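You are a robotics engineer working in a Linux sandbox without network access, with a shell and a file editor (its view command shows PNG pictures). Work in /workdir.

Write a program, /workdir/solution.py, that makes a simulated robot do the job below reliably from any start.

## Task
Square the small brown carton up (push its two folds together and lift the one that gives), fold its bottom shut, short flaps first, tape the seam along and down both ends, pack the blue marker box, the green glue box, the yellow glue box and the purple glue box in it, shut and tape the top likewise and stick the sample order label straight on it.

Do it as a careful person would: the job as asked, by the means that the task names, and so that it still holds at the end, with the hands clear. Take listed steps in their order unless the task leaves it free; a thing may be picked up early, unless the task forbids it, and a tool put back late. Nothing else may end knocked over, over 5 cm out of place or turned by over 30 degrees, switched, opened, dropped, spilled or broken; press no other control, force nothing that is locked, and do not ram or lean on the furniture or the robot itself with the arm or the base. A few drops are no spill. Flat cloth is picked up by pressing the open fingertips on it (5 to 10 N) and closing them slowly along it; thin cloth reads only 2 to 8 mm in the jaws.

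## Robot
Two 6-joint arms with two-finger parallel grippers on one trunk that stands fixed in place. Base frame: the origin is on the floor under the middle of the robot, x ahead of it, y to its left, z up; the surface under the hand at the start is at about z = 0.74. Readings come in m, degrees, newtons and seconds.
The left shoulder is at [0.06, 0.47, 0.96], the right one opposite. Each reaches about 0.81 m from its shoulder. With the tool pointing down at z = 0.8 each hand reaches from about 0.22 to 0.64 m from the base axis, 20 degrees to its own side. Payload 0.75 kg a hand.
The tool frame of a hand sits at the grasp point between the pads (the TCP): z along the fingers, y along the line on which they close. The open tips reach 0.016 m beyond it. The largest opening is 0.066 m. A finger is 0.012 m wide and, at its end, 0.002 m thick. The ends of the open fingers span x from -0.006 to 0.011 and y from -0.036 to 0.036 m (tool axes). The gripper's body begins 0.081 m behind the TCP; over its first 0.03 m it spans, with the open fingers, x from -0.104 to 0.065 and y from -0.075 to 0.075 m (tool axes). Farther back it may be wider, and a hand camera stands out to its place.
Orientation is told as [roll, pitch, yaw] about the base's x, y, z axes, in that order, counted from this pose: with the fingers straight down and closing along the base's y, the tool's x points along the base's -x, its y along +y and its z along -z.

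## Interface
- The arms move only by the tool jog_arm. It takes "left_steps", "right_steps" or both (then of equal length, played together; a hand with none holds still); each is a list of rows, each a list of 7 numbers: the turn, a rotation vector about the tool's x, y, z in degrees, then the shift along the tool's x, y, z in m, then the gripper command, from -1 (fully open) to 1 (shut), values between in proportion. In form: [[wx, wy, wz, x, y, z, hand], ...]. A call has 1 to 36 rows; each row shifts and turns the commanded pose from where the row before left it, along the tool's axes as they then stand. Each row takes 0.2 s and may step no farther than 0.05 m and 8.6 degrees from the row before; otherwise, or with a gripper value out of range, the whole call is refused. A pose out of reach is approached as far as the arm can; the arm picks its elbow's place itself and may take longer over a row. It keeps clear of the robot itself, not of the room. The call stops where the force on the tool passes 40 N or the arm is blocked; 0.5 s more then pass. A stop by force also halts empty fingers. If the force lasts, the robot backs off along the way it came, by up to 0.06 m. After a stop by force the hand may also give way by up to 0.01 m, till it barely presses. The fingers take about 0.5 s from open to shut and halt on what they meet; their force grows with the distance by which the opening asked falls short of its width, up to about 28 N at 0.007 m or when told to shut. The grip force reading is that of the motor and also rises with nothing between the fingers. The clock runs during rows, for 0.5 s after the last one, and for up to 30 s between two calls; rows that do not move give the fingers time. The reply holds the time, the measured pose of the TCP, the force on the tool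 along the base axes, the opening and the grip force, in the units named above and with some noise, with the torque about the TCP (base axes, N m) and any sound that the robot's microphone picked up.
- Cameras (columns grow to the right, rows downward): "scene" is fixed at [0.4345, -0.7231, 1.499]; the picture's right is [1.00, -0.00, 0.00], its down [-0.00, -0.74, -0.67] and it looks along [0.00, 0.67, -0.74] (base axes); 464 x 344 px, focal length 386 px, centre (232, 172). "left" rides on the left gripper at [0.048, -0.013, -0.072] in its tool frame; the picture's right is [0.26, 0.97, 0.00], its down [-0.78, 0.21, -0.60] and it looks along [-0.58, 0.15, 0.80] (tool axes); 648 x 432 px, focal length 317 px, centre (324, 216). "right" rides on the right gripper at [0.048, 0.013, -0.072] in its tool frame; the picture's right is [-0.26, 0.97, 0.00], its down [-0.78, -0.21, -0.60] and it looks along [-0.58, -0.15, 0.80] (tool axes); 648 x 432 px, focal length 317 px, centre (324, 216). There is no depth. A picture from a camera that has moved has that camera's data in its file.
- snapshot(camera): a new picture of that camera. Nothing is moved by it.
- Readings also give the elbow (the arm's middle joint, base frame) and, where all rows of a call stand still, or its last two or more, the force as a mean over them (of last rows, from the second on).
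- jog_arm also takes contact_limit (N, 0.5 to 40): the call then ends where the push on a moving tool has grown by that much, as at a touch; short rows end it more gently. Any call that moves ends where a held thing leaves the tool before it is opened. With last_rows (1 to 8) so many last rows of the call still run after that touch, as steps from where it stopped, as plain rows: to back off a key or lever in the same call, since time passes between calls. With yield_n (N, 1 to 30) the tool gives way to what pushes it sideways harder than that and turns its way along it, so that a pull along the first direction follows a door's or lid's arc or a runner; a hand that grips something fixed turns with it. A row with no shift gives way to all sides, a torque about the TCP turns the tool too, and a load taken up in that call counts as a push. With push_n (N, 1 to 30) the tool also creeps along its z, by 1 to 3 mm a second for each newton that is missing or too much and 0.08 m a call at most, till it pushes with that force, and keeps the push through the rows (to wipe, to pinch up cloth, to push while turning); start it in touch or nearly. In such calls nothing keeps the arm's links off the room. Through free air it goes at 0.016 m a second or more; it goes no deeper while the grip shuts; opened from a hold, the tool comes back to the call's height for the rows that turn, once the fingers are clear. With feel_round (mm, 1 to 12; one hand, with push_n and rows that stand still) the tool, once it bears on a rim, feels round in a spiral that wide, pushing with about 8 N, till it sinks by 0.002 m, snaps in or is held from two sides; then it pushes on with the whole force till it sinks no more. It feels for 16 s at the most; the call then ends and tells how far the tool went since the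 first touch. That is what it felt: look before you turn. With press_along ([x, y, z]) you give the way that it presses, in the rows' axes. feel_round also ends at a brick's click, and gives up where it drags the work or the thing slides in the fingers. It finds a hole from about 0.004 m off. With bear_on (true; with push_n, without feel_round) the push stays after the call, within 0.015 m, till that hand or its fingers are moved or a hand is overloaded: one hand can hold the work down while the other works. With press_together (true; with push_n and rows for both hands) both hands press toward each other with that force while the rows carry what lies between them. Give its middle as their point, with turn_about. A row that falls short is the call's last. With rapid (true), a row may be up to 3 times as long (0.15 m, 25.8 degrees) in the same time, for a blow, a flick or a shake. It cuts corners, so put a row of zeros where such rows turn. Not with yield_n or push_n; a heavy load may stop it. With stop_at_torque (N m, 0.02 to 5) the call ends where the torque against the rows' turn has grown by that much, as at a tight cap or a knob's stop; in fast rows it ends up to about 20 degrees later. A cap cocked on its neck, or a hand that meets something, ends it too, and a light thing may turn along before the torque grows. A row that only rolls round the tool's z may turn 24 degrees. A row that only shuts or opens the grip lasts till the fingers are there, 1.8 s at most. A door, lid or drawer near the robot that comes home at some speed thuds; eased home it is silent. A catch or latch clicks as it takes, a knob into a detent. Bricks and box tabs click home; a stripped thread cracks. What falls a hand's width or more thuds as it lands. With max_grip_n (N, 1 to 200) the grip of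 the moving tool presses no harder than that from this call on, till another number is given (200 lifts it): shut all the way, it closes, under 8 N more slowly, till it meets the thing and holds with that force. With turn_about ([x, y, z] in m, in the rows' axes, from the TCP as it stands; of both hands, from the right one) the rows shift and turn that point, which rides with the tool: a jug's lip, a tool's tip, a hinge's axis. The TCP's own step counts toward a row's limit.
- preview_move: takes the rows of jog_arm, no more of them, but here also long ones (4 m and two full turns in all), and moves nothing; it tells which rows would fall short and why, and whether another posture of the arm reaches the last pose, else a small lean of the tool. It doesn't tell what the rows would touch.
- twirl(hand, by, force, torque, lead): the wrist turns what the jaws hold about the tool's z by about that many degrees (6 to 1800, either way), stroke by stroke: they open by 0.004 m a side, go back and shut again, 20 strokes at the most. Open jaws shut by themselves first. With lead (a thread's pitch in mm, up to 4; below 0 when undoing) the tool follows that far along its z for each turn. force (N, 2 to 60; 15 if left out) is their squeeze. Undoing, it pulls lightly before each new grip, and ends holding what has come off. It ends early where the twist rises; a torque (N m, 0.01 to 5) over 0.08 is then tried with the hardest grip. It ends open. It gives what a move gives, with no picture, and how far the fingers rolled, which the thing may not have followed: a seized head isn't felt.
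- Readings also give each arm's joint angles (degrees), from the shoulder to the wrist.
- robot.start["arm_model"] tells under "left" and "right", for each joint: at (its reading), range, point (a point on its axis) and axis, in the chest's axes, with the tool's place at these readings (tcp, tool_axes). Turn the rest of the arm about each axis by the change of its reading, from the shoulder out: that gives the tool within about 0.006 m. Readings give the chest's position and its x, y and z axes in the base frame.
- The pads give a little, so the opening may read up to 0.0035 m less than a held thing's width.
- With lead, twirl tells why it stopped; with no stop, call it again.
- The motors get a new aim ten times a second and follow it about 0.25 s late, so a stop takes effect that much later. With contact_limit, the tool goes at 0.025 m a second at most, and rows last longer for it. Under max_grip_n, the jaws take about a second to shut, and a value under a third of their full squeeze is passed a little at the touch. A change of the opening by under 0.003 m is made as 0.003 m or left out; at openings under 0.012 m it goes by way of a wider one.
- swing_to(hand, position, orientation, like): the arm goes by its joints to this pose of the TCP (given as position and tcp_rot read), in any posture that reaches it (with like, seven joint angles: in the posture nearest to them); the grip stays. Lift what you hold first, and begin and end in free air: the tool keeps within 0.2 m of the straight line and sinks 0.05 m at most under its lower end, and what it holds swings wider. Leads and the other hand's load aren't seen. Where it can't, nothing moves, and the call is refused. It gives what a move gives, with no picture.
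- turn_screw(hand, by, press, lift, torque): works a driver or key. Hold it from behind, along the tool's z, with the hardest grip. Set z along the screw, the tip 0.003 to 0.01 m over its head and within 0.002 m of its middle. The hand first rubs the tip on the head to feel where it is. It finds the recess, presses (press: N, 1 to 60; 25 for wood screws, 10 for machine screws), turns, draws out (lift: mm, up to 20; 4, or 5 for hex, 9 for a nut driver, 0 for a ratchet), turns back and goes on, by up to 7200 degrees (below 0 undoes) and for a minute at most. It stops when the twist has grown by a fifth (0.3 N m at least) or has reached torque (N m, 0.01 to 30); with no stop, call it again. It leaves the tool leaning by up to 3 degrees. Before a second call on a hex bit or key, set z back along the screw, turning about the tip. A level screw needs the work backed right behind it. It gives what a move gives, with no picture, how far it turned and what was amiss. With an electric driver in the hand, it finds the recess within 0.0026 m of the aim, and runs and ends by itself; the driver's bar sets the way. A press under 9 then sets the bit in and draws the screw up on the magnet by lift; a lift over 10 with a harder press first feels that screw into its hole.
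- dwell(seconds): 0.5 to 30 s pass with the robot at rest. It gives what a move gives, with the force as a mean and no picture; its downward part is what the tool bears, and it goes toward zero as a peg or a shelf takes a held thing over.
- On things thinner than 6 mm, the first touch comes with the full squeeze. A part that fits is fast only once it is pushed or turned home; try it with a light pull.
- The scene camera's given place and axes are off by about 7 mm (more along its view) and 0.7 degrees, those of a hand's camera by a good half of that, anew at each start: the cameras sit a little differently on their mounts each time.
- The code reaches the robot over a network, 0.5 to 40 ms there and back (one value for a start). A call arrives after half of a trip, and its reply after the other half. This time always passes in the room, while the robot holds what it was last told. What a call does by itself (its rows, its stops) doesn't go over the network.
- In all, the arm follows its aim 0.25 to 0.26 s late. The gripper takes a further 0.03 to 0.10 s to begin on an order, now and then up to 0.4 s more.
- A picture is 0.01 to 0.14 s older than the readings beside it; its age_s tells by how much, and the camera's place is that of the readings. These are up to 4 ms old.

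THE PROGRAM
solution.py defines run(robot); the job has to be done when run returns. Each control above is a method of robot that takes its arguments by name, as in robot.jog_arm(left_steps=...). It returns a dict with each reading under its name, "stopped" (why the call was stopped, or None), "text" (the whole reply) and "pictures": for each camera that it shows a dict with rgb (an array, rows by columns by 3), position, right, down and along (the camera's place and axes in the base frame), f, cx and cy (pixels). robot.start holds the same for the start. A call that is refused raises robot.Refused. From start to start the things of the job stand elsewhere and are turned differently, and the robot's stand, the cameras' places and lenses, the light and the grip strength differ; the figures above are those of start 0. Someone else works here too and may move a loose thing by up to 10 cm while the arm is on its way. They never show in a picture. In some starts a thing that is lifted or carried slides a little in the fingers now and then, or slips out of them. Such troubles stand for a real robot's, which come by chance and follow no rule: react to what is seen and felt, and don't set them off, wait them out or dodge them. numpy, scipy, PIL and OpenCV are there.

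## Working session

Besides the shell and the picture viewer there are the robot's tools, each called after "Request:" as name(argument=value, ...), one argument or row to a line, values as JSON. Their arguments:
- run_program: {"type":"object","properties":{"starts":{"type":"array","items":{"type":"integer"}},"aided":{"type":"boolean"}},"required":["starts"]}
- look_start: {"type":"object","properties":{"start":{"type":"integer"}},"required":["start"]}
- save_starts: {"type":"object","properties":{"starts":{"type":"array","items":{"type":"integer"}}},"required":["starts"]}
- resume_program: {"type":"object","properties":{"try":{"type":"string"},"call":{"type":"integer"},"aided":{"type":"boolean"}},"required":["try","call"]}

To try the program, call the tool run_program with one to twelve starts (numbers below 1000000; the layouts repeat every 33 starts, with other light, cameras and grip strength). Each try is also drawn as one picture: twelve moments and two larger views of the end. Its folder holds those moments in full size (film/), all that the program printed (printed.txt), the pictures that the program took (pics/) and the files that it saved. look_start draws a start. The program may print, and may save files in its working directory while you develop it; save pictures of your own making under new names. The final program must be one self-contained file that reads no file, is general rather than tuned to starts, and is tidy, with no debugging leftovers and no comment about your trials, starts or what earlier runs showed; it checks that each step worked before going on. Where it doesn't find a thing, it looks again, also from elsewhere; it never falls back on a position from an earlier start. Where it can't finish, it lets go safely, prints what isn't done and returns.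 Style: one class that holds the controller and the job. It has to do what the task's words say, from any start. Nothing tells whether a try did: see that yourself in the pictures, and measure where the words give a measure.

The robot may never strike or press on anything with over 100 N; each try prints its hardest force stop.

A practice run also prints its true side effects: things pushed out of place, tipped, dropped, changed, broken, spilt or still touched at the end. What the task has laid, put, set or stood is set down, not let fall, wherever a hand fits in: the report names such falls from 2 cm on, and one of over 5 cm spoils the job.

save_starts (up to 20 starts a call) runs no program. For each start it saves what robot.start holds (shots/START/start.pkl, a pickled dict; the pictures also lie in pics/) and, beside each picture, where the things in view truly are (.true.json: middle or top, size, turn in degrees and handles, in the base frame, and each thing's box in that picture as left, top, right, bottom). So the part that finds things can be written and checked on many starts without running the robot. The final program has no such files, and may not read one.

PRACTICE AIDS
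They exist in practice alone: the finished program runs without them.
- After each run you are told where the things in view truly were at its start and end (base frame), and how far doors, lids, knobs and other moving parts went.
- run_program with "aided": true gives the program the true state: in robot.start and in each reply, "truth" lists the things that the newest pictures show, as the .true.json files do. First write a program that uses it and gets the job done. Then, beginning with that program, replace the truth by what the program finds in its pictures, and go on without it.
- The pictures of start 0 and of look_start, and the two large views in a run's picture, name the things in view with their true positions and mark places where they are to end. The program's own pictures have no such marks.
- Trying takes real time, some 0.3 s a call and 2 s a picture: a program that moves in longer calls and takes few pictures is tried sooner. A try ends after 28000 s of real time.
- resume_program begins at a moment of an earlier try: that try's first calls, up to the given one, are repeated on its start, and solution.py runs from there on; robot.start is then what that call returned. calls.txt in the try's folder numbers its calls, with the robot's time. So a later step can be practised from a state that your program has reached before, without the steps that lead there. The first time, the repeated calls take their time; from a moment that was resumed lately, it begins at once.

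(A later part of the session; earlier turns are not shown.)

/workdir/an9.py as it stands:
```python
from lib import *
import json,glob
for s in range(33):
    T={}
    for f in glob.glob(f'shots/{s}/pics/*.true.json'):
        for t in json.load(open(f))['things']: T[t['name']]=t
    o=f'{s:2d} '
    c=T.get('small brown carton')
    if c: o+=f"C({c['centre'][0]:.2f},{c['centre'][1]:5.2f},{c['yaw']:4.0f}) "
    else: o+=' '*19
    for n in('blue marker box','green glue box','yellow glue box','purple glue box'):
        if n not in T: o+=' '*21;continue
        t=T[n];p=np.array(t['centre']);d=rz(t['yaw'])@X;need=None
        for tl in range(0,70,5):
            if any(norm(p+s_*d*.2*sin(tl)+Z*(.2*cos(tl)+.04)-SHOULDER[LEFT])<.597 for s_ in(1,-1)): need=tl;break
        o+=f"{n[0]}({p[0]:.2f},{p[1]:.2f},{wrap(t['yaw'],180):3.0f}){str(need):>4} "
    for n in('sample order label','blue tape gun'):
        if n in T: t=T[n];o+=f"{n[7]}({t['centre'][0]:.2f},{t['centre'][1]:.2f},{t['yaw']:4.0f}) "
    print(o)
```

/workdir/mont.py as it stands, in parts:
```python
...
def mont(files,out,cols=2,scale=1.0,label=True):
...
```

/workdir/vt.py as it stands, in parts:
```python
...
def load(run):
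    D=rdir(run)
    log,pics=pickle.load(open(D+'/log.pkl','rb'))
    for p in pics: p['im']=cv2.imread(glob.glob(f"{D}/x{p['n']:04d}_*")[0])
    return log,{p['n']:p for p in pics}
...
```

```bash
cd /workdir; cat dev.py ex/h.py; cat go.sh mk.py
```

```text
import pickle
np.set_printoptions(precision=3,suppress=True,linewidth=200)
_out=open('out.txt','w')
def print(*a): _out.write(' '.join(str(x) for x in a)+'\n');_out.flush()
def I(v): return '('+','.join(str(int(round(x))) for x in v)+')'
def tool(d,a): return frame(d*sin(a)-Z*cos(a),-d*cos(a)-Z*sin(a))
def tips(p,R): return pose(np.asarray(p)-R[:,2]*TIP,R)
class Dev(Packer):
    def __init__(s,robot,state=None):
        s.n=0;s.log=[];s.pics=[];s.T={};s.tag=''
        Packer.__init__(s,robot)
        if state: s.__dict__.update(state)
        for t in robot.start.get('truth',[]): s.T[t['name']]=t
    def call(s,name,**a):
        r=Packer.call(s,name,**a);s.n+=1
        for t in r.get('truth',[]): s.T[t['name']]=t
        rd={k:v for k,v in s.reply.items() if k not in('pictures','text')}
        s.log.append(dict(n=s.n,kind=name,aim=dict(s.aim),goal=dict(s.goal),lead=dict(s.lead),trim=dict(s.trim),r=rd,st=pickle.dumps({k:v for k,v in s.__dict__.items() if k not in('robot','reply','log','pics') and not k.startswith('big')})))
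        if name=='snapshot':
            c=a['camera'];p=r['pictures'][c]
            cv2.imwrite(f'x{s.n:04d}_{c}_{s.tag}.png',p['rgb'][:,:,::-1])
            s.pics.append(dict(n=s.n,c=c,tag=s.tag,cam={k:v for k,v in p.items() if k!='rgb'},r=rd,truth=r.get('truth'),zero=dict(s.zero),mount=dict(getattr(s,'mount',{}))))
        if r.get('stopped'): print('STOP',s.n,r['stopped'][:200])
        extra=[l[:200] for l in r.get('text','').split('\n') if not l.startswith(('left_','right_','time','chest','truth','stopped','left joints','right joints','stops so far')) and l.strip() and (name!='snapshot' or 'heard' in l)]
        if extra and not r.get('stopped'): print(s.n,extra)
        return r
    def snap(s,*cams,tag=''):
        s.tag=tag
        for c in cams: s.call('snapshot',camera=c)
        s.tag=''
    def cstr(s):
        o=''
        for t in sorted(s.reply.get('truth',[]),key=lambda t:t['name']):
            n=t['name']
            if n=='small brown carton': o=f"B{I(np.array(t['centre'])*1e3)} y{t['yaw']:.0f} t{t['tilt']} "+o
            elif 'now' in t and (abs(t['now'])>1.5) and 'back wall' not in n and 'right wall' not in n: o+=''.join(w[0] for w in n.split()[3:] if w!='flap').upper()+f"{t['now']:.0f} "
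        return o
    def tell(s,tag='',hands=HANDS):
        o=f'[{s.n}] {tag} '
        for h in hands: o+=f"{h[0].upper()}{I(s.tool(h)[:3,3]*1e3)} e{I((s.tool(h)-s.target(h))[:3,3]*1e3)} F{I(s.force(h))} g{s.opening(h)*1e3:.0f}| "
        print(o+s.cstr())
    def part(s,n): return s.T['small brown carton '+n]
    def mark(s,name):
        st={k:v for k,v in s.__dict__.items() if k not in('robot','reply','log','pics')}
        pickle.dump(st,open(f'state_{name}.pkl','wb'));print('MARK',name,s.n)
    def goto(s,ways,**o):
        return s.sweep({h:[nearest_posture(h,T,s.goal[h]) for T in (w if isinstance(w,list) else [w])] for h,w in ways.items()},**o)
    def gop(s,ways,sg=1,**o):
        return s.sweep({h:[[q for q in postures(h,T) if q[4]*sg>0][0] for T in (w if isinstance(w,list) else [w])] for h,w in ways.items()},**o)
def run(robot):
    c=Dev(robot,STATE)
    try: job(c)
    except Exception:
        import traceback;print(traceback.format_exc()[-900:])
    finally: pickle.dump((c.log,c.pics),open('log.pkl','wb'))
def boot26(c):
    c.zero={LEFT:np.array([1.2,.65,-.64,-4.02,.79,.34]),RIGHT:np.array([.92,.75,-.53,-2.2,-.06,2.63])}
    for h in HANDS: c.goal[h]=c.joints(h);c.anchor(h)
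def cart(c,snap=True):
    """front wall centre, axes u (along front wall), v (into carton), w (towards the top), angle"""
    if snap: c.snap('scene')
    T={t['name'][19:]:t for t in c.reply['truth'] if t['name'].startswith('small brown carton')}
    w=-unit(np.mean([T[n]['axis'] for n in('left wall','back wall') if n in T] or [c.part('left wall')['axis']],0))
    u=np.mean([s*np.array(T[n+' flap']['axis']) for n,s in(('front top',1),('front bottom',-1),('back top',-1),('back bottom',1)) if n+' flap' in T],0)
    u=unit(u-w*(u@w))
    th=T['left wall']['now'] if 'left wall' in T else T['right wall']['now'] if 'right wall' in T else 180-T['back wall']['now']
    return np.array(T['']['centre'] if '' in T else c.T['small brown carton']['centre']),u,np.cross(u,w),w,th
def corner(p,R): return pose(np.asarray(p)-R[:,2]*TIP+R[:,0]*.006,R)
def cornerof(T): return carry(T,[-.006,0,TIP])
def vee(C,e,m,r,th,depth,gap=OPEN,flip=1):
    """corner C, top wall direction e, its outward normal m"""
    d=sin(r)*e-cos(r)*m;n=-cos(r)*e-sin(r)*m
    a=min(gap/cos(r),gap*(cos(r)+sin(r)/np.tan(np.radians(th))))
    B=C+a*e+gap*n;B=B-d*max(0,(B-C)@d-depth)
    return tips(B-n*gap/2,frame(d,flip*np.cross(n,d)))
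def diamond(mid,u,up,th,rl,rr,depth,over):
    L,W=.245,.175
    D=np.sqrt(L*L+W*W+2*L*W*cos(th))-over;al=atan(L*sin(th),W+L*cos(th));be=th-al
    return {LEFT:vee(mid-u*D/2,u*cos(al)+up*sin(al),-u*sin(al)+up*cos(al),rl,th,depth,flip=FL),RIGHT:vee(mid+u*D/2,-u*cos(be)+up*sin(be),u*sin(be)+up*cos(be),rr,th,depth,flip=FR)}
FL,FR=1,-1
def down(p,yaw): return pose(p,rz(yaw)@TOOL_DOWN)
def movebox(c,name,to,yaw2):
    t=c.T[name];p=np.array(t['centre']);y=wrap(t['yaw'],180);p[2]=.74+.022
    c.goto({LEFT:down(p+.1*Z,y)});c.settle([LEFT]);c.move({LEFT:down(p,y)},speed=.1);c.grip({LEFT:0},rows=6,max_grip_n=10);c.tell('grip',[LEFT])
    q=np.array([*to,p[2]+.001]);c.move({LEFT:[down(p+.08*Z,y),down(q+.08*Z,yaw2),down(q,yaw2)]},speed=.15,turn=40);c.grip({LEFT:OPEN});c.move({LEFT:down(q+.1*Z,yaw2)},speed=.2)
def hook(p,u,tilt,along,gap=OPEN):
    """lower pad touches p, `along` from its tip; tool points along -u and down"""
    d=-u*sin(tilt)-Z*cos(tilt);n=-u*cos(tilt)+Z*sin(tilt)
    return tips(p+d*along+n*gap/2,frame(d,np.cross(n,d)))
HL,HW=.1233,.0883
def box(c,snap=True):
    """carton frame: centre of tube, x along the front wall, z bottom->top"""
    o,u,v,w,th=cart(c,snap)
    T={t['name'][19:]:t for t in c.reply['truth'] if t['name'].startswith('small brown carton')}
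    W={n:np.array(T[n+' wall']['centre']) for n in('left','right','back') if n+' wall' in T}
    v=np.cross(w,u)*-1
    if 'back' in W and '' in T: p=(W['back']+o)/2
    elif 'left' in W and 'right' in W: p=(W['left']+W['right'])/2
    else:
        e=u*cos(th)+v*sin(th)
        p=o+.0868*e if '' in T else W['back']-.0868*e if 'back' in W else W['left']+.1215*u if 'left' in W else W['right']-.1215*u
    return pose(p,frame(w,u)),th
def clamp(C,off,e,over,g=35):
    """both hands on the end walls; off, e in carton axes"""
    out={}
    for h,s in((LEFT,-1),(RIGHT,1)):
        s=s*np.sign(-C[1,0]);e_=unit(e)
        R=frame(-s*X*cos(g)-e_*sin(g),-e_*cos(g)+s*X*sin(g))
        out[h]=C@corner(s*(HL-over)*X+np.array(off),R)
    return out
def seq(ways): return {h:[w[h] for w in ways] for h in ways[0]}
def pinch(C,g,end=-1,off=0.,back=0.,inset=.012):
    """both hands on the short flaps at the given end; g: tool leans from the tube axis towards the carton's +y"""
    out={}
    for h,s in((LEFT,-1),(RIGHT,1)):
        s=s*np.sign(-C[1,0]);sy=pinch.sy
        d=-end*Z*cos(g)+sy*Y*sin(g);x=sy*Y*cos(g)+end*Z*sin(g)
        out[h]=C@pose(s*.1215*X+end*(.129-inset)*Z+sy*off*Y-back*d,frame(d,x))
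    return out
pinch.sy=1
def upright(c,snap=True):
    """rim centre, u (to the right), v (away from the robot) of a standing carton"""
    C,th=box(c,snap);u=C[:3,0]*np.sign(-C[1,0]);u[2]=0;u=unit(u)
    return C[:3,3]+.05*Z,u,np.cross(Z,u)
def short(o,u,a,tilt,r=.06):
    return {h:corner(o+s*u*(.1215-r*sin(a)+.002*cos(a))+Z*(r*cos(a)+.002*sin(a)),tool(-s*u,tilt)) for h,s in((LEFT,-1),(RIGHT,1))}
def longf(o,u,v,a,r=.066,tilt=35,st=.03):
    k=np.clip((a-40)/40,0,1)
    return {h:tips(o+s*v*(.0865-r*sin(a)+.006*cos(a))+Z*(r*cos(a)+.010*sin(a))+s*u*st*k,tool(-s*u,tilt)) for h,s in((LEFT,-1),(RIGHT,1))}
ROLLER=np.array([.1415,-.0505,0])
def gun(c,snap=True):
    """gun pose in the right tool frame, from the truth"""
    if snap: c.snap(RIGHT)
    if DRY(c): gun.txt='';return inverse(ggrasp(56))
    t=c.T['blue tape gun'];T=c.tool(RIGHT);y=T[:3,1]*gun.sy
    d=np.array(t['centre'])-t['handles'][0];x=unit(d-y*(d@y));G=pose(t['centre'],np.c_[x,y,np.cross(x,y)])
    tw=np.degrees(np.arcsin(d@y/norm(d))-np.arcsin(.017/norm(d)))
    G=G@pose(R=rz(tw));H=inverse(T)@G
    gun.txt=f"phi {atan(H[2,0],-H[0,0]):.0f} tw {tw:.0f} tcp in gun {I(inverse(H)[:3,3]*1e3)} roller {I(carry(G,ROLLER)*1e3)} tq {c.reply['right_wrist_torque']}"
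    return H
gun.sy=1
def long2(o,v,a,tilt=35,r=.066,hs=((LEFT,1),(RIGHT,-1))):
    return {h:corner(o+s*v*(.0865-r*sin(a)+.002*cos(a))+Z*(r*cos(a)+.002*sin(a)+.002),tool(-s*v,tilt)) for h,s in hs}
def ggrasp(phi=48,x=-.055,z=-.003): return pose([x,-.017,z],frame(X*sin(phi)-Z*cos(phi),X*cos(phi)+Z*sin(phi)))
def gpose(p,t,e):
    """gun pose with its roller at p, travelling along t, handle raised by e"""
    x=-(t*cos(e)+Z*sin(e));y=-t*sin(e)+Z*cos(e);R=np.c_[x,y,np.cross(x,y)]
    return pose(p-R@ROLLER,R)
gun.sy=-1
def DRY(c): return type(c.robot).__name__=='R'
def taper(c,o,u,v,H):
    def at(s,z,e,w=0): return gpose(o+u*s+Z*z+v*w,-u,e)@H
    def tell(t,*cams,hands=HANDS):
        c.snap('scene',*cams);c.tell(t,hands);G=c.tool(RIGHT)@gun(c,False);r=carry(G,ROLLER)-o;print('     ',I(np.array([r@u,r@v,r[2]])*1e3),gun.txt[:14],*[t for t in c.reply.get('truth',[]) if 'tape' in t['name'] and 'gun' not in t['name']])
    return at,tell
CAM={LEFT:pose([.048,-.013,-.072],np.array([[.26,.97,0],[-.78,.21,-.6],[-.58,.15,.8]]).T),RIGHT:pose([.048,.013,-.072],np.array([[-.26,.97,0],[-.78,-.21,-.6],[-.58,-.15,.8]]).T)}
def lookq(c,h,eye,at):
    best=None
    for r in range(0,360,15):
        R=frame(np.array(at)-eye,Z)@rz(r);T=pose(eye,R)@inverse(pose(CAM[h][:3,3],frame(CAM[h][:3,2],CAM[h][:3,0])))
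        for q in postures(h,T,3):
            k=np.abs(q-c.goal[h]).sum()
            if best is None or k<best[0]: best=k,q
    return best[1]
def tclamp(p,a,rho,over,half,g0=30,sg=1):
    """p clamp centre, a: horizontal axis towards the LEFT hand, rho roll about a"""
    out={};R=rot(a*rho);x=R@-Z;g=g0*cos(rho)
    for h,s in((LEFT,1),(RIGHT,-1)):
        d=-s*a*cos(g)+x*sin(g);T=frame(d,-sg*(x*cos(g)+s*a*sin(g)))
        out[h]=pose(p+s*a*(half-over+.007*abs(sin(g)))-d*TIP,T)
    return out
#!/bin/bash
cd /workdir; python3 mk.py ex/$1.py $2 && python3 dry.py $2
import sys,pickle,base64,glob
src=''.join(open(f).read() for f in sorted(glob.glob('/workdir/src/[0-8]*.py')))
if sys.argv[1]=='final':
    open('/workdir/solution.py','w').write(src+open('/workdir/src/99_run.py').read());sys.exit()
if sys.argv[1]=='lib':
    open('/workdir/lib.py','w').write(src);sys.exit()
st='STATE=None\n'
if len(sys.argv)>2 and ':' in sys.argv[2]:
    r,n=sys.argv[2].split(':');d=glob.glob(f'/workdir/runs/{r}*')[0]
    e=[e for e in pickle.load(open(d+'/log.pkl','rb'))[0] if e['n']==int(n)][0]
    if 'st' in e: b=e['st']
    else:
        x=pickle.load(open(glob.glob('/workdir/runs/026*/state_square.pkl')[0],'rb'));x.update({k:e[k] for k in('n','aim','goal','lead','trim')});x['gap']={h:e['r'][h+'_finger_gap'] for h in x['gap']};b=pickle.dumps(x)
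    st='import base64\nSTATE=pickle.loads(base64.b64decode(%r))\n'%base64.b64encode(b);print('resume',d,n,e['kind'])
elif len(sys.argv)>2:
    f=glob.glob(sys.argv[2])[0]
    st='import base64\nSTATE=pickle.loads(base64.b64decode(%r))\n'%base64.b64encode(open(f,'rb').read())
    print('resume',f,'at call',pickle.load(open(f,'rb'))['n'])
open('/workdir/solution.py','w').write(src+open('/workdir/dev.py').read()+st+open('/workdir/ex/h.py').read()+open(sys.argv[1]).read())
```

```bash
cd /workdir; for f in a12 c1 c3 c5 d1 d4 c8 d5 d8; do echo "## $f"; cat ex/$f.py; done; cat dry.py
```

```text
## a12
def job(c):
    boot26(c);c.snap('scene');movebox(c,'yellow glue box',(.40,.44),-60)
    o,u,v,w,th=cart(c);o[2]=.74
    zr=.0065;TR=18
    RL=tool(u,17);RR=tool(-u,TR)
    def flat(dl,d,z,zl=.004): return {LEFT:corner(o-(.121+dl)*u+zl*Z,RL),RIGHT:corner(o+(.291+d)*u+z*Z,RR)}
    c.goto(flat(.012,.012,.08,.08));c.move(flat(.012,.012,zr+.008,.012),speed=.08);c.move(flat(.012,.012,zr),speed=.03);c.move(flat(.004,.004,zr),speed=.03);c.tell('near');c.settle(HANDS,.0007);c.tell(f'down {zr}')
    c.move(flat(-.004,.0,zr),speed=.03);c.move(flat(-.004,-.012,zr),speed=.03);c.tell('push')
    F=o-.121*u+.0035*Z
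    def D(): return norm(cornerof(c.tool(LEFT))-cornerof(c.tool(RIGHT)))
    for el,over,t in ((4,.016,22),(9,.022,30),(12,.027,35),(14,.034,35),(16,.042,35)):
        RR=tool(-u,t)
        c.move({RIGHT:corner(F+(.412-over)*(u*cos(el)+Z*sin(el)),RR)},speed=.04);c.tell(f'el {el} over {over} D {D()*1e3:.0f}')
        if D()<.395: break
    if cart(c)[4]<10: return
    H=o+.12*u+.0035*Z
    def arc(th,press,t=30): return corner(H+(.168-press)*(u*cos(th)+Z*sin(th)),tool(-u,t))
    c.move({RIGHT:[arc(t,.008) for t in(45,55,65,75,82)],LEFT:[corner(o-.121*u+(.001+.012*sin(tl))*Z,tool(u,tl)) for tl in(25,35,42,45,45)]},speed=.05);c.snap('scene',RIGHT);c.tell('open')
    c.move({LEFT:[shifted(c.target(LEFT),-.12*u+.08*Z),shifted(c.target(LEFT),-.16*u+.2*Z)]},speed=.15);c.snap('scene');c.tell('left off');c.mark('hooked')
    def top(th,z): return tips(H+.17*(u*cos(th)+Z*sin(th))+(.0035+z)*Z-.18*u,tool(u,15))
    c.move({RIGHT:[arc(t,.007,25) for t in(90,100,110,118)],LEFT:top(118,.08)},speed=.1);c.snap('scene');c.tell('over')
    c.move({LEFT:top(118,.0)},speed=.08);c.tell('touch')
    c.move({LEFT:top(130,-.002)},speed=.05);c.snap('scene');c.tell('130')
    c.move({RIGHT:shifted(c.target(RIGHT),.2*u+.08*Z),LEFT:[top(t,0) for t in(140,150,160,170,177)]},speed=.08);c.snap('scene');c.tell('flat');c.mark('flat')
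    c.move({LEFT:[top(t,0) for t in(170,160,150,140,130,120,110,100)]+[top(100,.06)]},speed=.08);c.snap('scene');c.tell('free')
    c.call('dwell',seconds=10);c.snap('scene');c.tell('later');c.mark('square')
## c1
def job(c):
    c.anchor(LEFT);c.anchor(RIGHT)
    C,th=box(c);print(C,th)
    G=27
    c.gap={h:.04 for h in HANDS}
    P=pinch(C,G,back=.07)
    c.gop({h:[shifted(P[h],.25*Z),shifted(P[h],.16*Z),shifted(P[h],.08*Z),P[h]] for h in HANDS});c.settle(HANDS);c.tell('pre');c.snap('scene',LEFT,RIGHT)
    print([I(c.goal[h]) for h in HANDS])
    c.move(pinch(C,G),speed=.06);c.settle(HANDS);c.tell('in');c.grip({h:0 for h in HANDS},rows=5,max_grip_n=200);c.tell('grip');c.snap('scene')
    A=carry(C,[0,0,-.117]);u=C[:3,0];yaw=atan(u[1],u[0])+90
    B=np.array([.385,0,0])
    def at(a,clear):
        t=a/90;p=A*(1-t)+B*t;p[2]=.74+.254*sin(a)+.0883*cos(a)+clear
        R=rz(-yaw*t)@rot(-u*a)@C[:3,:3]
        return pose(p+R[:,2]*.117,R)
    for aa in((0,15,30),(45,60),(75,90)):
        c.move(seq([pinch(at(a,.02),G) for a in aa]),speed=.1);c.snap('scene');c.tell(f'roll {aa}')
    c.move(pinch(at(90,.0),G),speed=.04);c.snap('scene');c.tell('down')
    print([I(c.goal[h]) for h in HANDS])
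    c.grip({h:.03 for h in HANDS});c.move(pinch(at(90,0),G,back=.05),speed=.1);c.snap('scene');c.tell('free')
    c.goto({LEFT:down((.36,.25,1.05),0),RIGHT:down((.36,-.25,1.05),0)});c.snap('scene',LEFT,RIGHT);c.tell('end');c.mark('up')
## c3
def job(c):
    o,u,v=upright(c);print(o,u,v)
    def at(x,z,gap=OPEN): return {h:tips(o+s*u*(.1215-x+gap/2)-.02*v+Z*z,frame(-Z,-v)) for h,s in((LEFT,-1),(RIGHT,1))}
    c.move(at(.015,.095,.03));c.move(at(-.02,.095),gaps={h:OPEN for h in HANDS});c.move(at(-.02,.06));c.settle(HANDS);c.tell('pre')
    c.move(seq([at(.055*sin(a),.055*cos(a)+.004) for a in(0,20,40,60,80)]+[at(.052,-.024)]),speed=.06);c.snap('scene');c.tell('down')
    c.move(at(.005,-.024,.008),gaps={h:.008 for h in HANDS},speed=.02,hold=3);c.snap('scene');c.tell('pinch 8')
    c.grip({h:0 for h in HANDS});c.snap('scene');c.tell('pinch')
    c.move(at(.052,-.024),gaps={h:OPEN for h in HANDS},speed=.03);c.move(at(.052,.10));c.snap('scene');c.tell('free')
    c.gap={h:0 for h in HANDS}
    o0=o;o=o+.02*u;P=longf(o,u,v,-15)
    c.move({h:[shifted(P[h],.04*Z),P[h]] for h in HANDS});c.settle(HANDS);c.snap('scene');c.tell('pre')
    for aa in((0,15,30),(45,60),(75,90),(96,)):
        c.move(seq([longf(o,u,v,a) for a in aa]),speed=.05);c.snap('scene');c.tell(f'long {aa}')
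    c.move(seq([longf(o,u,v,a) for a in(80,60,40,20)]),speed=.08);c.snap('scene');c.tell('free')
    c.gap={h:OPEN for h in HANDS}
    H=lambda z:tips(o0-.075*u+z*Z,tool(u,25))
    c.move({LEFT:[shifted(c.target(LEFT),.05*Z),H(.11)],RIGHT:[shifted(c.target(RIGHT),.05*Z+.1*u),down((.4,-.45,1.0),0)]});c.settle([LEFT])
    for z in(.04,.015,.0,-.006):
        c.move({LEFT:H(z)},speed=.05);c.snap('scene');c.tell(f'hold {z}',[LEFT])
    c.snap(LEFT,RIGHT);t=c.T['blue tape gun'];print(t)
    G=pose(t['centre'],rz(t['yaw']));yaw=t['yaw']
    P=down(carry(G,[-.055,-.017,0]),yaw);P[2,3]=.763
    c.goto({RIGHT:shifted(P,.1*Z)});c.settle([RIGHT]);c.snap(RIGHT);c.move({RIGHT:P},speed=.08);c.settle([RIGHT]);c.grip({RIGHT:0},rows=5,max_grip_n=200);c.tell('gun',[RIGHT]);gun(c);print(gun.txt)
## c5
def job(c):
    o,u,v=upright(c)
    P={h:c.target(h) for h in HANDS};c.grip({h:0 for h in HANDS})
    sp=lambda a,z:{h:shifted(turned(P[h],a*Z,o),z*Z+a/65*np.array([-.01,.005,0])) for h in HANDS}
    c.move(seq([sp(0,.01),sp(20,.01),sp(45,.01),sp(65,.01),sp(65,0.002)]),speed=.08);c.snap('scene');c.tell('spun')
    o,u,v=upright(c,False) if not DRY(c) else (o+[-.01,.005,0],rz(65)@u,rz(65)@v)
    def at(x,z,gap=OPEN,t=0): return {h:tips(o+s*u*(.1215-x+gap/2)-.02*v+Z*z,frame(-Z*cos(t)+v*sin(t)*s,-v)) for h,s in((LEFT,-1),(RIGHT,1))}
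    c.move(at(.052,-.024),gaps={h:OPEN for h in HANDS},speed=.03);c.move(seq([at(.052,.02,t=10),at(-.02,.03,t=20),at(-.02,.12,t=40)]));c.snap('scene');c.tell('free')
    o,u,v=upright(c,False) if not DRY(c) else (o,u,v)
    P=long2(o,v,-15,25);P={h:shifted(P[h],.06*Z) for h in P}
    c.gop(P);c.move(long2(o,v,-15,20));c.settle(HANDS);c.snap('scene');c.tell('pre')
    tl=lambda a:np.interp(a,[0,70],[20,48])
    c.move(seq([long2(o,v,a,tl(a),.062) for a in (0,15,30,45,60,75,92)]),speed=.05);c.call('dwell',seconds=4)
    c.move(seq([long2(o,v,a,tl(a),.062) for a in(75,50,30)]),speed=.08);c.snap('scene');c.tell('free')
    o,u,v=upright(c,False) if not DRY(c) else (o,u,v)
    Hd=lambda z:tips(o-.06*u+z*Z,tool(u,30))
    c.move({h:shifted(c.target(h),.05*Z-SIDE[h]*-.04*v) for h in HANDS})
    c.gop({RIGHT:down((.4,-.45,1.0),0)});c.gop({LEFT:Hd(.10)});c.settle([LEFT])
    c.move({LEFT:Hd(-.002)},speed=.05);c.snap('scene',LEFT,RIGHT);c.tell('hold',[LEFT])
    t=c.T['blue tape gun'];G=pose(t['centre'],rz(t['yaw']));H=ggrasp();c.gap[RIGHT]=.05
    c.gop({RIGHT:[shifted(G@H,.15*Z),shifted(G@H,.06*Z)]});c.settle([RIGHT]);c.snap(RIGHT);c.move({RIGHT:G@H},speed=.06);c.settle([RIGHT]);c.tell('at',[RIGHT]);c.grip({RIGHT:0},rows=5,max_grip_n=200);c.tell('gun',[RIGHT]);gun(c);print(gun.txt)
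    c.load[RIGHT]=(.4,carry(inverse(H),[.02,0,0]))
    c.move({RIGHT:shifted(G@H,.08*Z)},speed=.05);c.snap('scene');c.tell('lift',[RIGHT]);gun(c);print(gun.txt)
    c.gop({RIGHT:[shifted(G@pose(R=rx(15))@H,[-.05,.02,.22]),gpose(o+u*.17+Z*.03-.1*v,-u,75)@H]});c.snap('scene');c.tell('near',[RIGHT]);H=inverse(gun(c));print(gun.txt)
    c.move({RIGHT:[gpose(o+u*.165-Z*.01,-u,78)@H,gpose(o+u*.15-Z*.05,-u,88)@H]},speed=.08);c.settle([RIGHT]);c.snap('scene',LEFT);c.tell('prestart');gun(c);print(gun.txt,o,u)
## d1
def job(c):
    o,u,v=upright(c);o[2]=.9285;H=inverse(gun(c));at,tell=taper(c,o,u,v,H)
    c.move({LEFT:shifted(c.target(LEFT),-.007*Z)},speed=.04)
    c.move({RIGHT:at(.145,-.05,86)},speed=.05);c.settle([RIGHT]);tell('pre')
    c.move({RIGHT:at(.119,-.05,86)},speed=.03);tell('press')
    c.move({RIGHT:[at(.119,-.02,84),at(.121,.0,79)]},speed=.03);tell('up')
    c.move({RIGHT:[at(.124,.012,75),at(.118,.018,72)]},speed=.03);tell('corner')
    c.move({RIGHT:[at(.10,.012,70),at(.07,.004,68),at(.02,.004,70)]},speed=.04);tell('top')
    S=lambda z:corner(o+.06*v+.04*u+z*Z,tool(-v,40))
    c.move({LEFT:[shifted(c.target(LEFT),.045*Z),shifted(c.target(LEFT),.055*Z+.12*v),S(.05)]})
    c.move({LEFT:S(-.008)},speed=.04);c.tell('hold')
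    c.move({RIGHT:[at(-.06,.004,60),at(-.118,.004,50)]},speed=.05);tell('edge',hands=[RIGHT])
    c.move({RIGHT:[at(-.130,.002,46),at(-.130,-.006,42)]},speed=.03);tell('corner',hands=[RIGHT])
    c.move({RIGHT:[at(-.119,-.012,38),at(-.119,-.05,35)]},speed=.03);tell('down',hands=[RIGHT])
    c.move({RIGHT:at(-.21,-.05,55)},speed=.04);tell(f'off',hands=[RIGHT])
    c.move({LEFT:S(.08),RIGHT:[at(-.2,.0,55,-.06),at(-.17,.04,55,-.14),at(.0,.05,60,-.2)]});c.snap('scene')
    G=pose([.534,-.532,.769],rz(2))
    c.gop({RIGHT:[shifted(G@pose(R=rx(15))@H,[-.05,.02,.22]),shifted(G@H,.08*Z)]});c.move({RIGHT:shifted(G@H,.012*Z)});c.move({RIGHT:shifted(G@H,-.001*Z)},speed=.03);c.tell('put',[RIGHT])
    c.load[RIGHT]=(0,np.zeros(3));c.grip({RIGHT:.05});c.move({RIGHT:shifted(G@H,.1*Z)})
    c.gop({RIGHT:down((.4,-.4,1.05),0)})
    c.sweep({LEFT:[lookq(c,LEFT,o-.22*u+.1*v+.16*Z,o-.1*u)]});c.snap(LEFT)
    c.gop({LEFT:down((.36,.3,1.05),0)})
    c.sweep({RIGHT:[lookq(c,RIGHT,o+.22*u-.2*v+.12*Z,o+.1*u)]});c.snap(RIGHT)
    c.gop({RIGHT:down((.36,-.3,1.05),0)});c.snap('scene')
## d4
def job(c):
    o,u,v=upright(c);o[2]=.9285;H=inverse(gun(c));at,tell=taper(c,o,u,v,H)
    c.move({RIGHT:[at(.1,.04,72),at(.15,.02,75),at(.15,-.05,80)]},speed=.1)
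    for e,p in ((80,.028),(86,.028),(92,.016),(92,.028)):
        c.move({RIGHT:at(.145,-.075,e)},speed=.1);c.settle([RIGHT]);c.tell('free',[RIGHT])
        c.move({RIGHT:at(.135-p,-.075,e)},speed=.04)
        c.move({RIGHT:at(.135-p,-.02,e-4)},speed=.04);tell(f'far {e} {p}',hands=[RIGHT])
        c.move({RIGHT:[at(.145,-.02,80),at(.145,.02,75),at(.1,.05,65)]},speed=.08);c.tell('off',[RIGHT])
        c.move({RIGHT:[at(.145,.02,75),at(.145,-.05,80)]},speed=.1)
## c8
def job(c):
    o,u,v=upright(c);o[2]=.9285;H=inverse(gun(c));at,tell=taper(c,o,u,v,H)
    c.move({LEFT:shifted(c.target(LEFT),.08*Z+.05*v),RIGHT:[at(-.2,.0,55,-.06),at(-.17,.04,55,-.14),at(.0,.05,60,-.2)]});c.snap('scene')
    G=pose([.534,-.532,.769],rz(2))
    c.gop({RIGHT:[shifted(G@pose(R=rx(15))@H,[-.05,.02,.22]),shifted(G@H,.08*Z)]});c.move({RIGHT:shifted(G@H,.012*Z)});c.tell('low',[RIGHT]);c.move({RIGHT:shifted(G@H,-.001*Z)},speed=.03);c.tell('put',[RIGHT])
    c.load[RIGHT]=(0,np.zeros(3));c.grip({RIGHT:.05});c.move({RIGHT:shifted(G@H,.1*Z)});c.snap(RIGHT);print(c.T['blue tape gun'])
    c.gop({RIGHT:down((.4,-.4,1.05),0)})
    c.sweep({LEFT:[lookq(c,LEFT,o-.22*u+.1*v+.16*Z,o-.1*u)]});c.snap(LEFT)
    c.gop({LEFT:down((.36,.3,1.05),0)})
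    c.sweep({RIGHT:[lookq(c,RIGHT,o+.22*u-.2*v+.12*Z,o+.1*u)]});c.snap(RIGHT)
    c.gop({RIGHT:down((.36,-.3,1.05),0)});c.snap('scene')
## d5
def job(c):
    c.anchor(LEFT);c.anchor(RIGHT)
    o,u,v=upright(c);p=o-.067*Z;off=.031
    def at(rho,over=.0,z=.02):
        hh=max((.137-off)*cos(rho),-(.0535+off)*cos(rho))+.1233*abs(sin(rho));m=np.array([p[0],p[1],.74+hh+z])
        R=rot(v*rho);x=R@-Z;g=np.interp(rho,[0,60,120,180],[7,0,0,-9])
        return {LEFT:tips(m+v*(HW-over),tool(-v,81)),RIGHT:tips(m-v*(HW-over),frame(v*cos(g)+x*sin(g),-x)@rz(12))}
    P=at(0,-.04,0);c.gap={LEFT:0,RIGHT:OPEN}
    c.gop({h:[shifted(P[h],.15*Z),shifted(P[h],.05*Z)] for h in HANDS},sg=-1);c.move(P);c.move(at(0,-.006,0));c.settle(HANDS);c.snap('scene');c.tell('pre');print([I(c.goal[h]) for h in HANDS])
    c.move(at(0,.0,0),speed=.03);F=14
    c.play({h:[c.goal[h]]*5 for h in HANDS},pushes={LEFT:-F*v,RIGHT:F*v});c.snap('scene');c.tell('clamp')
    c.move(at(0),speed=.04);c.snap('scene');c.tell('lift')
    for aa in((15,30,45),(60,75,90),(105,120,135),(150,165,180)):
        c.move(seq([at(a) for a in aa]),speed=.08,turn=25);c.snap('scene');c.tell(f'roll {aa}');C,th=box(c,False);print('   ',I(C[:3,3]*1e3),C[:3,2],th)
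    if C[2,2]<.9 and not DRY(c): return
    c.move(at(180,z=-.001),speed=.03);c.snap('scene');c.tell('down')
    c.play({h:[c.goal[h]]*4 for h in HANDS},pushes={LEFT:0*v,RIGHT:0*v})
    c.move(at(180,-.03,z=-.001),speed=.04);c.snap('scene');c.tell('free')
    c.move({h:shifted(at(180,-.05)[h],.2*Z) for h in HANDS});c.snap('scene')
    c.gap={h:OPEN for h in HANDS}
    c.gop({LEFT:down((.36,.3,1.1),0),RIGHT:down((.36,-.3,1.1),0)});c.snap('scene');c.tell('end')
    for yaw in(0,90,180):
        c.goto({RIGHT:down((.36,-.12,1.06),yaw-90)})
        c.sweep({LEFT:[lookq(c,LEFT,np.array([.36,.25,1.19]),np.array([.36,-.12,1.19]))]});c.snap(LEFT,tag='hand')
## d8
def job(c):
    c.anchor(LEFT);c.anchor(RIGHT)
    o,u,v=upright(c);o[2]=.9285;t=c.T['sample order label'];p=np.array(t['centre']);d=rz(t['yaw'])@Y;s=np.cross(Z,d)
    def at(x,z,g=15): return tips(p+d*x+Z*z,frame(d*cos(g)-Z*sin(g),-s))
    def tell(tag):
        c.snap('scene',LEFT);c.tell(tag);t=c.T['sample order label'];r=np.array(t['centre'])-o;print('   ',I(np.array([r@u,r@v,r[2]])*1e3),t['yaw'],t['tilt'],t['foot_top_z'])
    c.gap[RIGHT]=.024;m=o-.04*v
    def rub(s_,z,w=0): return corner(m+u*s_+Z*z+v*w,tool(-v,50))
    c.goto({RIGHT:[at(-.1,.15),at(-.08,.04)]});c.move({RIGHT:at(-.07,0)});c.settle([RIGHT]);c.move({RIGHT:at(-.042,0)},speed=.04);c.settle([RIGHT])
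    c.grip({RIGHT:0},rows=5,max_grip_n=200)
    c.move({RIGHT:[at(-.05,.01),at(-.07,.06),at(-.09,.1)]},speed=.06)
    def on(a,g,r=.098): return tips(m+u*(.057-r*cos(a))+Z*r*sin(a),frame(u*cos(g)-Z*sin(g),-v))
    c.goto({RIGHT:[at(-.15,.27,25),shifted(on(38,25),.1*Z),shifted(on(38,25),.03*Z)]});print(I(c.goal[RIGHT]))
    c.gop({LEFT:[rub(.03,.1,.16),rub(.03,.06,.1)]});c.settle([RIGHT]);tell('above')
    c.move({RIGHT:on(38,25)},speed=.03);tell('touch')
    c.move({RIGHT:[on(28,28),on(18,35)]},speed=.03);tell('half')
    c.move({RIGHT:[on(10,40),on(4,43)]},speed=.03);tell('low')
    c.gap[LEFT]=.03;c.move({LEFT:[rub(.03,.03),rub(.03,.001)]},speed=.05);c.play({LEFT:[c.goal[LEFT]]*3},pushes={LEFT:-8*Z});tell('pressed')
    c.grip({RIGHT:.008});tell('open')
    c.move({RIGHT:shifted(c.target(RIGHT),-.025*u+.004*Z)},speed=.03);tell('back')
    c.move({RIGHT:shifted(c.target(RIGHT),-.02*u+.06*Z-.1*v)},speed=.06);tell('away')
    c.move({LEFT:rub(-.035,.001)},speed=.04);tell('rub')
    c.move({LEFT:rub(-.035,.06,.1)},pushes={LEFT:0*Z});tell('end')
"""dry.py RUN:CALL : runs solution.py against a kinematic stand-in, with the truth frozen as at that call"""
import sys,pickle,glob,os,numpy as np
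r,n=sys.argv[1].split(':');d=glob.glob(f'/workdir/runs/{r}*')[0]
log=[e for e in pickle.load(open(d+'/log.pkl','rb'))[0] if e['n']<=int(n)]
os.makedirs('/tmp/dry',exist_ok=True);os.chdir('/tmp/dry')
S={};exec(compile(open('/workdir/solution.py').read(),'solution.py','exec'),S)
T={}
for f in glob.glob('/workdir/shots/%s/pics/*.true.json'%d.split('start')[-1]):
    for t in __import__('json').load(open(f))['things']: T[t['name']]=t
T.update((S['STATE'] or {}).get('T',{}))
for e in log:
    for t in e['r'].get('truth',[]): T[t['name']]=t
T.setdefault('blue tape gun',dict(name='blue tape gun',centre=[.55,-.5,.769],yaw=0,handles=[[.455,-.517,.769]]))
class R:
    Refused=Exception
    start=dict(log[-1]['r'],truth=list(T.values()),stopped=None)
    def rep(s,**k):
        c=S['CC'];o=dict(s.start)
        for h in S['HANDS']:
            q=c.goal[h]-c.zero[h];M=S['forward'](h,q)
            o[h+'_position']=M[:3,3];o[h+'_tcp_rot']=S['Rotation'].from_matrix(M[:3,:3]@S['TOOL_DOWN']).as_euler('xyz',degrees=True);o[h+'_joint angles']=np.insert(q,2,0)
        return o
    jog_arm=swing_to=dwell=rep
    def snapshot(s,camera): return dict(s.rep(),pictures={camera:dict(rgb=np.zeros((4,4,3),np.uint8))})
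j=S['job']
def job(c): S['CC']=c;j(c)
S['job']=job;S['run'](R())
t=open('out.txt').read()
print(t[t.index('Traceback'):] if 'Traceback' in t else t[-700:] if 'Trouble' in t else 'dry ok')
if 'Trouble' in t or 'Error' in t: print('last:',[l[:80] for l in t.split('\n') if l.startswith('[')][-1:])
```

```bash
cd /workdir; python3 an9.py; cat sh.sh o.sh mont.py; ls shots/0 shots/0/pics
```

```text
 0 C(0.32,-0.04, -93) b(0.56,0.23, 36)   0 g(0.30,0.33, 77)   0 y(0.40,0.19,-17)   0 p(0.44,0.33, -5)   0 o(0.51,-0.39, -82) 
 1 C(0.38,-0.06, -62) b(0.48,0.23,  1)   0 g(0.53,0.13, -4)   0 y(0.32,0.14, 34)   0 p(0.27,0.33,-35)   0 o(0.52,-0.43, -94) 
 2 C(0.33, 0.07, -77) b(0.55,0.36,-89)   0 g(0.43,0.45,-89)   0 y(0.38,0.30, -9)   0 p(0.31,0.49, -6)   0 o(0.38,-0.29, -98) 
 3 C(0.33,-0.04, -75) b(0.47,0.41, 49)   0 g(0.58,0.00, 27)None y(0.27,0.21, 21)   0 p(0.28,0.36, 49)   0 o(0.48,-0.38, -81) 
 4                    b(0.54,0.17, 76)   0 g(0.38,0.21,-44)   0 y(0.25,0.18, 62)   0 p(0.36,0.35, 30)   0 o(0.41,-0.39, -80) 
 5                    b(0.62,0.38,-80)   0 g(0.55,0.03,-62)  25 y(0.32,0.30, 77)   0 p(0.27,0.46, 16)   0 o(0.39,-0.28, -86) 
 6 C(0.31,-0.01, -79) b(0.54,0.17,-84)   0 g(0.48,0.43, 70)   0 y(0.33,0.20,-54)   0 p(0.31,0.34,-74)   0 o(0.44,-0.35, -83) 
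 7 C(0.38, 0.12, -90) b(0.52,0.30,-13)   0 g(0.53,0.50, -8)   0 y(0.35,0.32,-32)   0 p(0.38,0.45, 72)   0 o(0.47,-0.26, -90) 
 8 C(0.48, 0.07, -90) b(0.57,0.28, -1)   0 g(0.54,0.40, 59)   0 y(0.34,0.27,-48)   0 p(0.35,0.45, 67)   0 o(0.57,-0.31, -90) 
 9 C(0.38, 0.07, -90) b(0.52,0.25, 11)   0 g(0.56,0.35,  7)   0 y(0.23,0.34, 79)   0 p(0.38,0.40,  3)   0 o(0.47,-0.31, -90) 
10 C(0.51,-0.01, -90) b(0.58,0.21, 23)   0 g(0.38,0.30,-11)   0 y(0.36,0.18, 53)   0 p(0.32,-0.04,-84)   0 o(0.48,-0.38,-103) 
11 C(0.45, 0.02, -76) b(0.48,0.22, 28)   0 g(0.40,0.38, 55)   0 y(0.31,0.23,-27)   0 p(0.58,0.46,-32)   0 o(0.52,-0.33, -96) 
12 C(0.48, 0.03, -90) b(0.48,0.42, 32)   0 g(0.66,0.23,-87)  50 y(0.47,0.23, 70)   0 p(0.33,0.34,-61)   0 o(0.57,-0.36, -90) 
13 C(0.48, 0.07, -90) b(0.53,0.26,-21)   0 g(0.65,0.40, 89)   0 y(0.41,0.48,-47)   0 p(0.54,0.45,-77)   0 o(0.57,-0.31, -90) 
14 C(0.34,-0.06, -99) b(0.54,0.09, 76)  20 g(0.32,0.30,-16)   0 y(0.31,0.15,-23)   0 p(0.53,0.34,-82)   0 o(0.50,-0.38, -84) 
15 C(0.41, 0.04, -75) b(0.64,0.13,-18)  25 g(0.69,0.39, 13)  15 y(0.39,0.25,-76)   0 p(0.49,0.46,-69)   0 o(0.63,-0.34, -66) 
16 C(0.39, 0.01, -86) b(0.51,0.25, 17)   0 g(0.46,0.40,-76)   0 y(0.35,0.19,  1)   0 p(0.25,0.35, 68)   0 o(0.45,-0.39, -77) 
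17 C(0.48, 0.03, -90) b(0.67,0.21,-71)  35 g(0.52,0.35,-73)   0 y(0.65,0.37, 76)   0 p(0.39,0.36,-45)   0 o(0.57,-0.36, -90) 
18 C(0.46,-0.09,-108) b(0.49,0.14,-14)   0 g(0.50,0.26,  5)   0 y(0.33,0.15, 62)   0 p(0.33,0.30, 59)   0 o(0.59,-0.38,-125) 
19 C(0.50, 0.06, -90) b(0.60,0.36,-74)   0 g(0.49,0.50, 82)   0 y(0.52,0.24,  3)   0 p(0.46,0.32,  6)   0 o(0.69,-0.28, -75) 
20 C(0.38, 0.11, -89) b(0.53,0.31,-22)   0 g(0.51,0.43,-23)   0 y(0.48,0.54,-37)   0 p(0.29,0.34, 33)   0 o(0.36,-0.25, -93) 
21 C(0.38,-0.03, -90) b(0.55,0.14, 23)   0 g(0.47,0.36,-11)   0 y(0.29,0.21,-56)   0 p(0.28,0.33,-12)   0 o(0.47,-0.41, -90) 
22 C(0.38, 0.12, -90) b(0.54,0.32, 88)   0 g(0.47,0.52,-72)   0 y(0.44,0.33,-37)   0 p(0.24,0.46,-61)   0 o(0.47,-0.26, -90) 
23 C(0.47,-0.03,-102) b(0.49,0.22,-41)   0 g(0.49,0.46, 14)   0 y(0.32,0.19, 57)   0 p(0.35,0.38, 86)   0 o(0.62,-0.34,-103) 
24 C(0.36,-0.01, -78) b(0.41,0.41, 31)   0 g(0.60,0.20,-88)  10 y(0.34,0.20, 84)   0 p(0.24,0.26, 62)   0 o(0.51,-0.34, -79) 
25 C(0.33,-0.02, -84) b(0.56,0.13, -2)   5 g(0.57,0.33, 41)   0 y(0.42,0.23,-90)   0 p(0.37,0.36,-50)   0 o(0.54,-0.38,-114) 
26 C(0.48,-0.05, -84) b(0.68,0.21,-24)  25 g(0.72,0.33, 36)  40 y(0.54,0.17, 86)   0 p(0.56,0.35, -4)   0 o(0.64,-0.39, -79) 
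27                    b(0.43,0.39,-24)   0 g(0.55,0.19, 57)   0 y(0.44,0.17,-69)   0 p(0.27,0.22,  3)   0 o(0.49,-0.40, -92) 
28 C(0.35, 0.03, -85) b(0.60,0.27, 49)   0 g(0.58,0.12, 89)  20 y(0.41,0.27, 19)   0 p(0.48,0.43, 58)   0 o(0.37,-0.33,-104) 
29 C(0.33, 0.06, -96) b(0.45,0.27, -3)   0 g(0.48,0.41,-78)   0 y(0.25,0.27, 74)   0 p(0.36,0.40, 13)   0 o(0.51,-0.29, -80) 
30 C(0.43, 0.03, -90) b(0.51,0.43, 20)   0 g(0.30,0.27, 68)   0 y(0.44,0.22,-54)   0 p(0.32,0.39,-31)   0 o(0.53,-0.36, -90) 
31 C(0.38, 0.03, -90) b(0.55,0.20,  2)   0 g(0.54,0.28,  7)   0 y(0.31,0.23,  0)   0 p(0.42,0.35, 71)   0 o(0.47,-0.36, -90) 
32 C(0.47, 0.05,-123) b(0.56,0.26, -4)   0 g(0.54,0.35, 33)   0 y(0.32,0.27,-43)   0 p(0.41,0.47, 44)   0 o(0.56,-0.29, -91) 
#!/bin/bash
# sh.sh [cols scale pattern] : print + montage of latest run
D=$(ls -d /workdir/runs/* | sort -V | tail -1); echo $D; cat $D/out.txt
cd /workdir; python3 mont.py v/a.png ${1:-4} ${2:-0.75} $(find $D -name "x*${3}*.png" | sort)
#!/bin/bash
D=$(ls -d /workdir/runs/* | sort -V | tail -1); echo $D; cat $D/out.txt
import sys,cv2,numpy as np
def mont(files,out,cols=2,scale=1.0,label=True):
    ims=[]
    for f in files:
        im=cv2.imread(f) if isinstance(f,str) else f
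        im=cv2.resize(im,None,fx=scale,fy=scale,interpolation=cv2.INTER_CUBIC if scale>1 else cv2.INTER_AREA)
        if label and isinstance(f,str): cv2.putText(im,'/'.join(f.split('/')[-3:]),(3,12),0,0.4,(0,255,255),1)
        ims.append(im)
    h=max(i.shape[0] for i in ims);w=max(i.shape[1] for i in ims)
    rows=(len(ims)+cols-1)//cols
    M=np.zeros((rows*h,cols*w,3),np.uint8)
    for k,i in enumerate(ims): M[k//cols*h:k//cols*h+i.shape[0],k%cols*w:k%cols*w+i.shape[1]]=i
    cv2.imwrite(out,M)
if __name__=='__main__':
    mont(sys.argv[4:],sys.argv[1],int(sys.argv[2]),float(sys.argv[3]))
shots/0:
pics
start.pkl

shots/0/pics:
000_left.json
000_left.png
000_left.true.json
000_right.json
000_right.png
000_right.true.json
000_scene.json
000_scene.png
000_scene.true.json
```

View /workdir/start0/pics/000_scene.png

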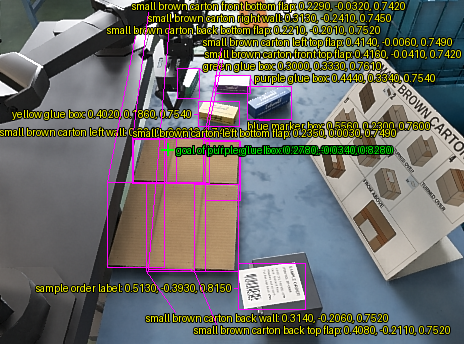

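```bash
cd /workdir; cat top.py; python3 - <<'E'
import pickle,cv2,numpy as np
from mont import mont
ims=[]
for n in [0,2,4,5,8,10,12,15,18,19,20,23,26,27,28,32]:
    s=pickle.load(open(f'shots/{n}/start.pkl','rb'));im=s['pictures']['scene']['rgb'][:,:,::-1].copy();cv2.putText(im,str(n),(5,25),0,.9,(0,255,255),2);ims.append(im)
mont(ims,'v/a.png',4,.85)
E
```

```text
import sys,pickle,cv2,numpy as np,json
from mont import mont
def topview(p,z=.74,x0=.1,x1=1.1,y0=-.85,y1=.85,res=.004):
    xs=np.arange(x1,x0,-res);ys=np.arange(y1,y0,-res)
    P=np.stack(np.broadcast_arrays(xs[:,None],ys[None,:],z),-1)-np.array(p['position'])
    d=P@np.array(p['along']);U=p['cx']+p['f']*(P@np.array(p['right']))/d;V=p['cy']+p['f']*(P@np.array(p['down']))/d
    U[d<.01]=-1
    im=cv2.remap(np.ascontiguousarray(p['rgb'][:,:,::-1]),U.astype('f4'),V.astype('f4'),cv2.INTER_LINEAR)
    for x in np.arange(.2,1.1,.2): cv2.line(im,(0,int((x1-x)/res)),(im.shape[1],int((x1-x)/res)),(0,255,255),1) if 0 else [cv2.circle(im,(int((y1-y)/res),int((x1-x)/res)),1,(0,0,255),-1) for y in np.arange(-.8,.81,.2)]
    return im
if __name__=='__main__':
    ims=[]
    for s in sys.argv[1:]:
        st=pickle.load(open(f'shots/{s}/start.pkl','rb'));im=topview(st['pictures']['scene']);cv2.putText(im,s,(3,14),0,.5,(0,255,255),1);ims.append(im)
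    mont(ims,'v/a.png',4,1.)
```

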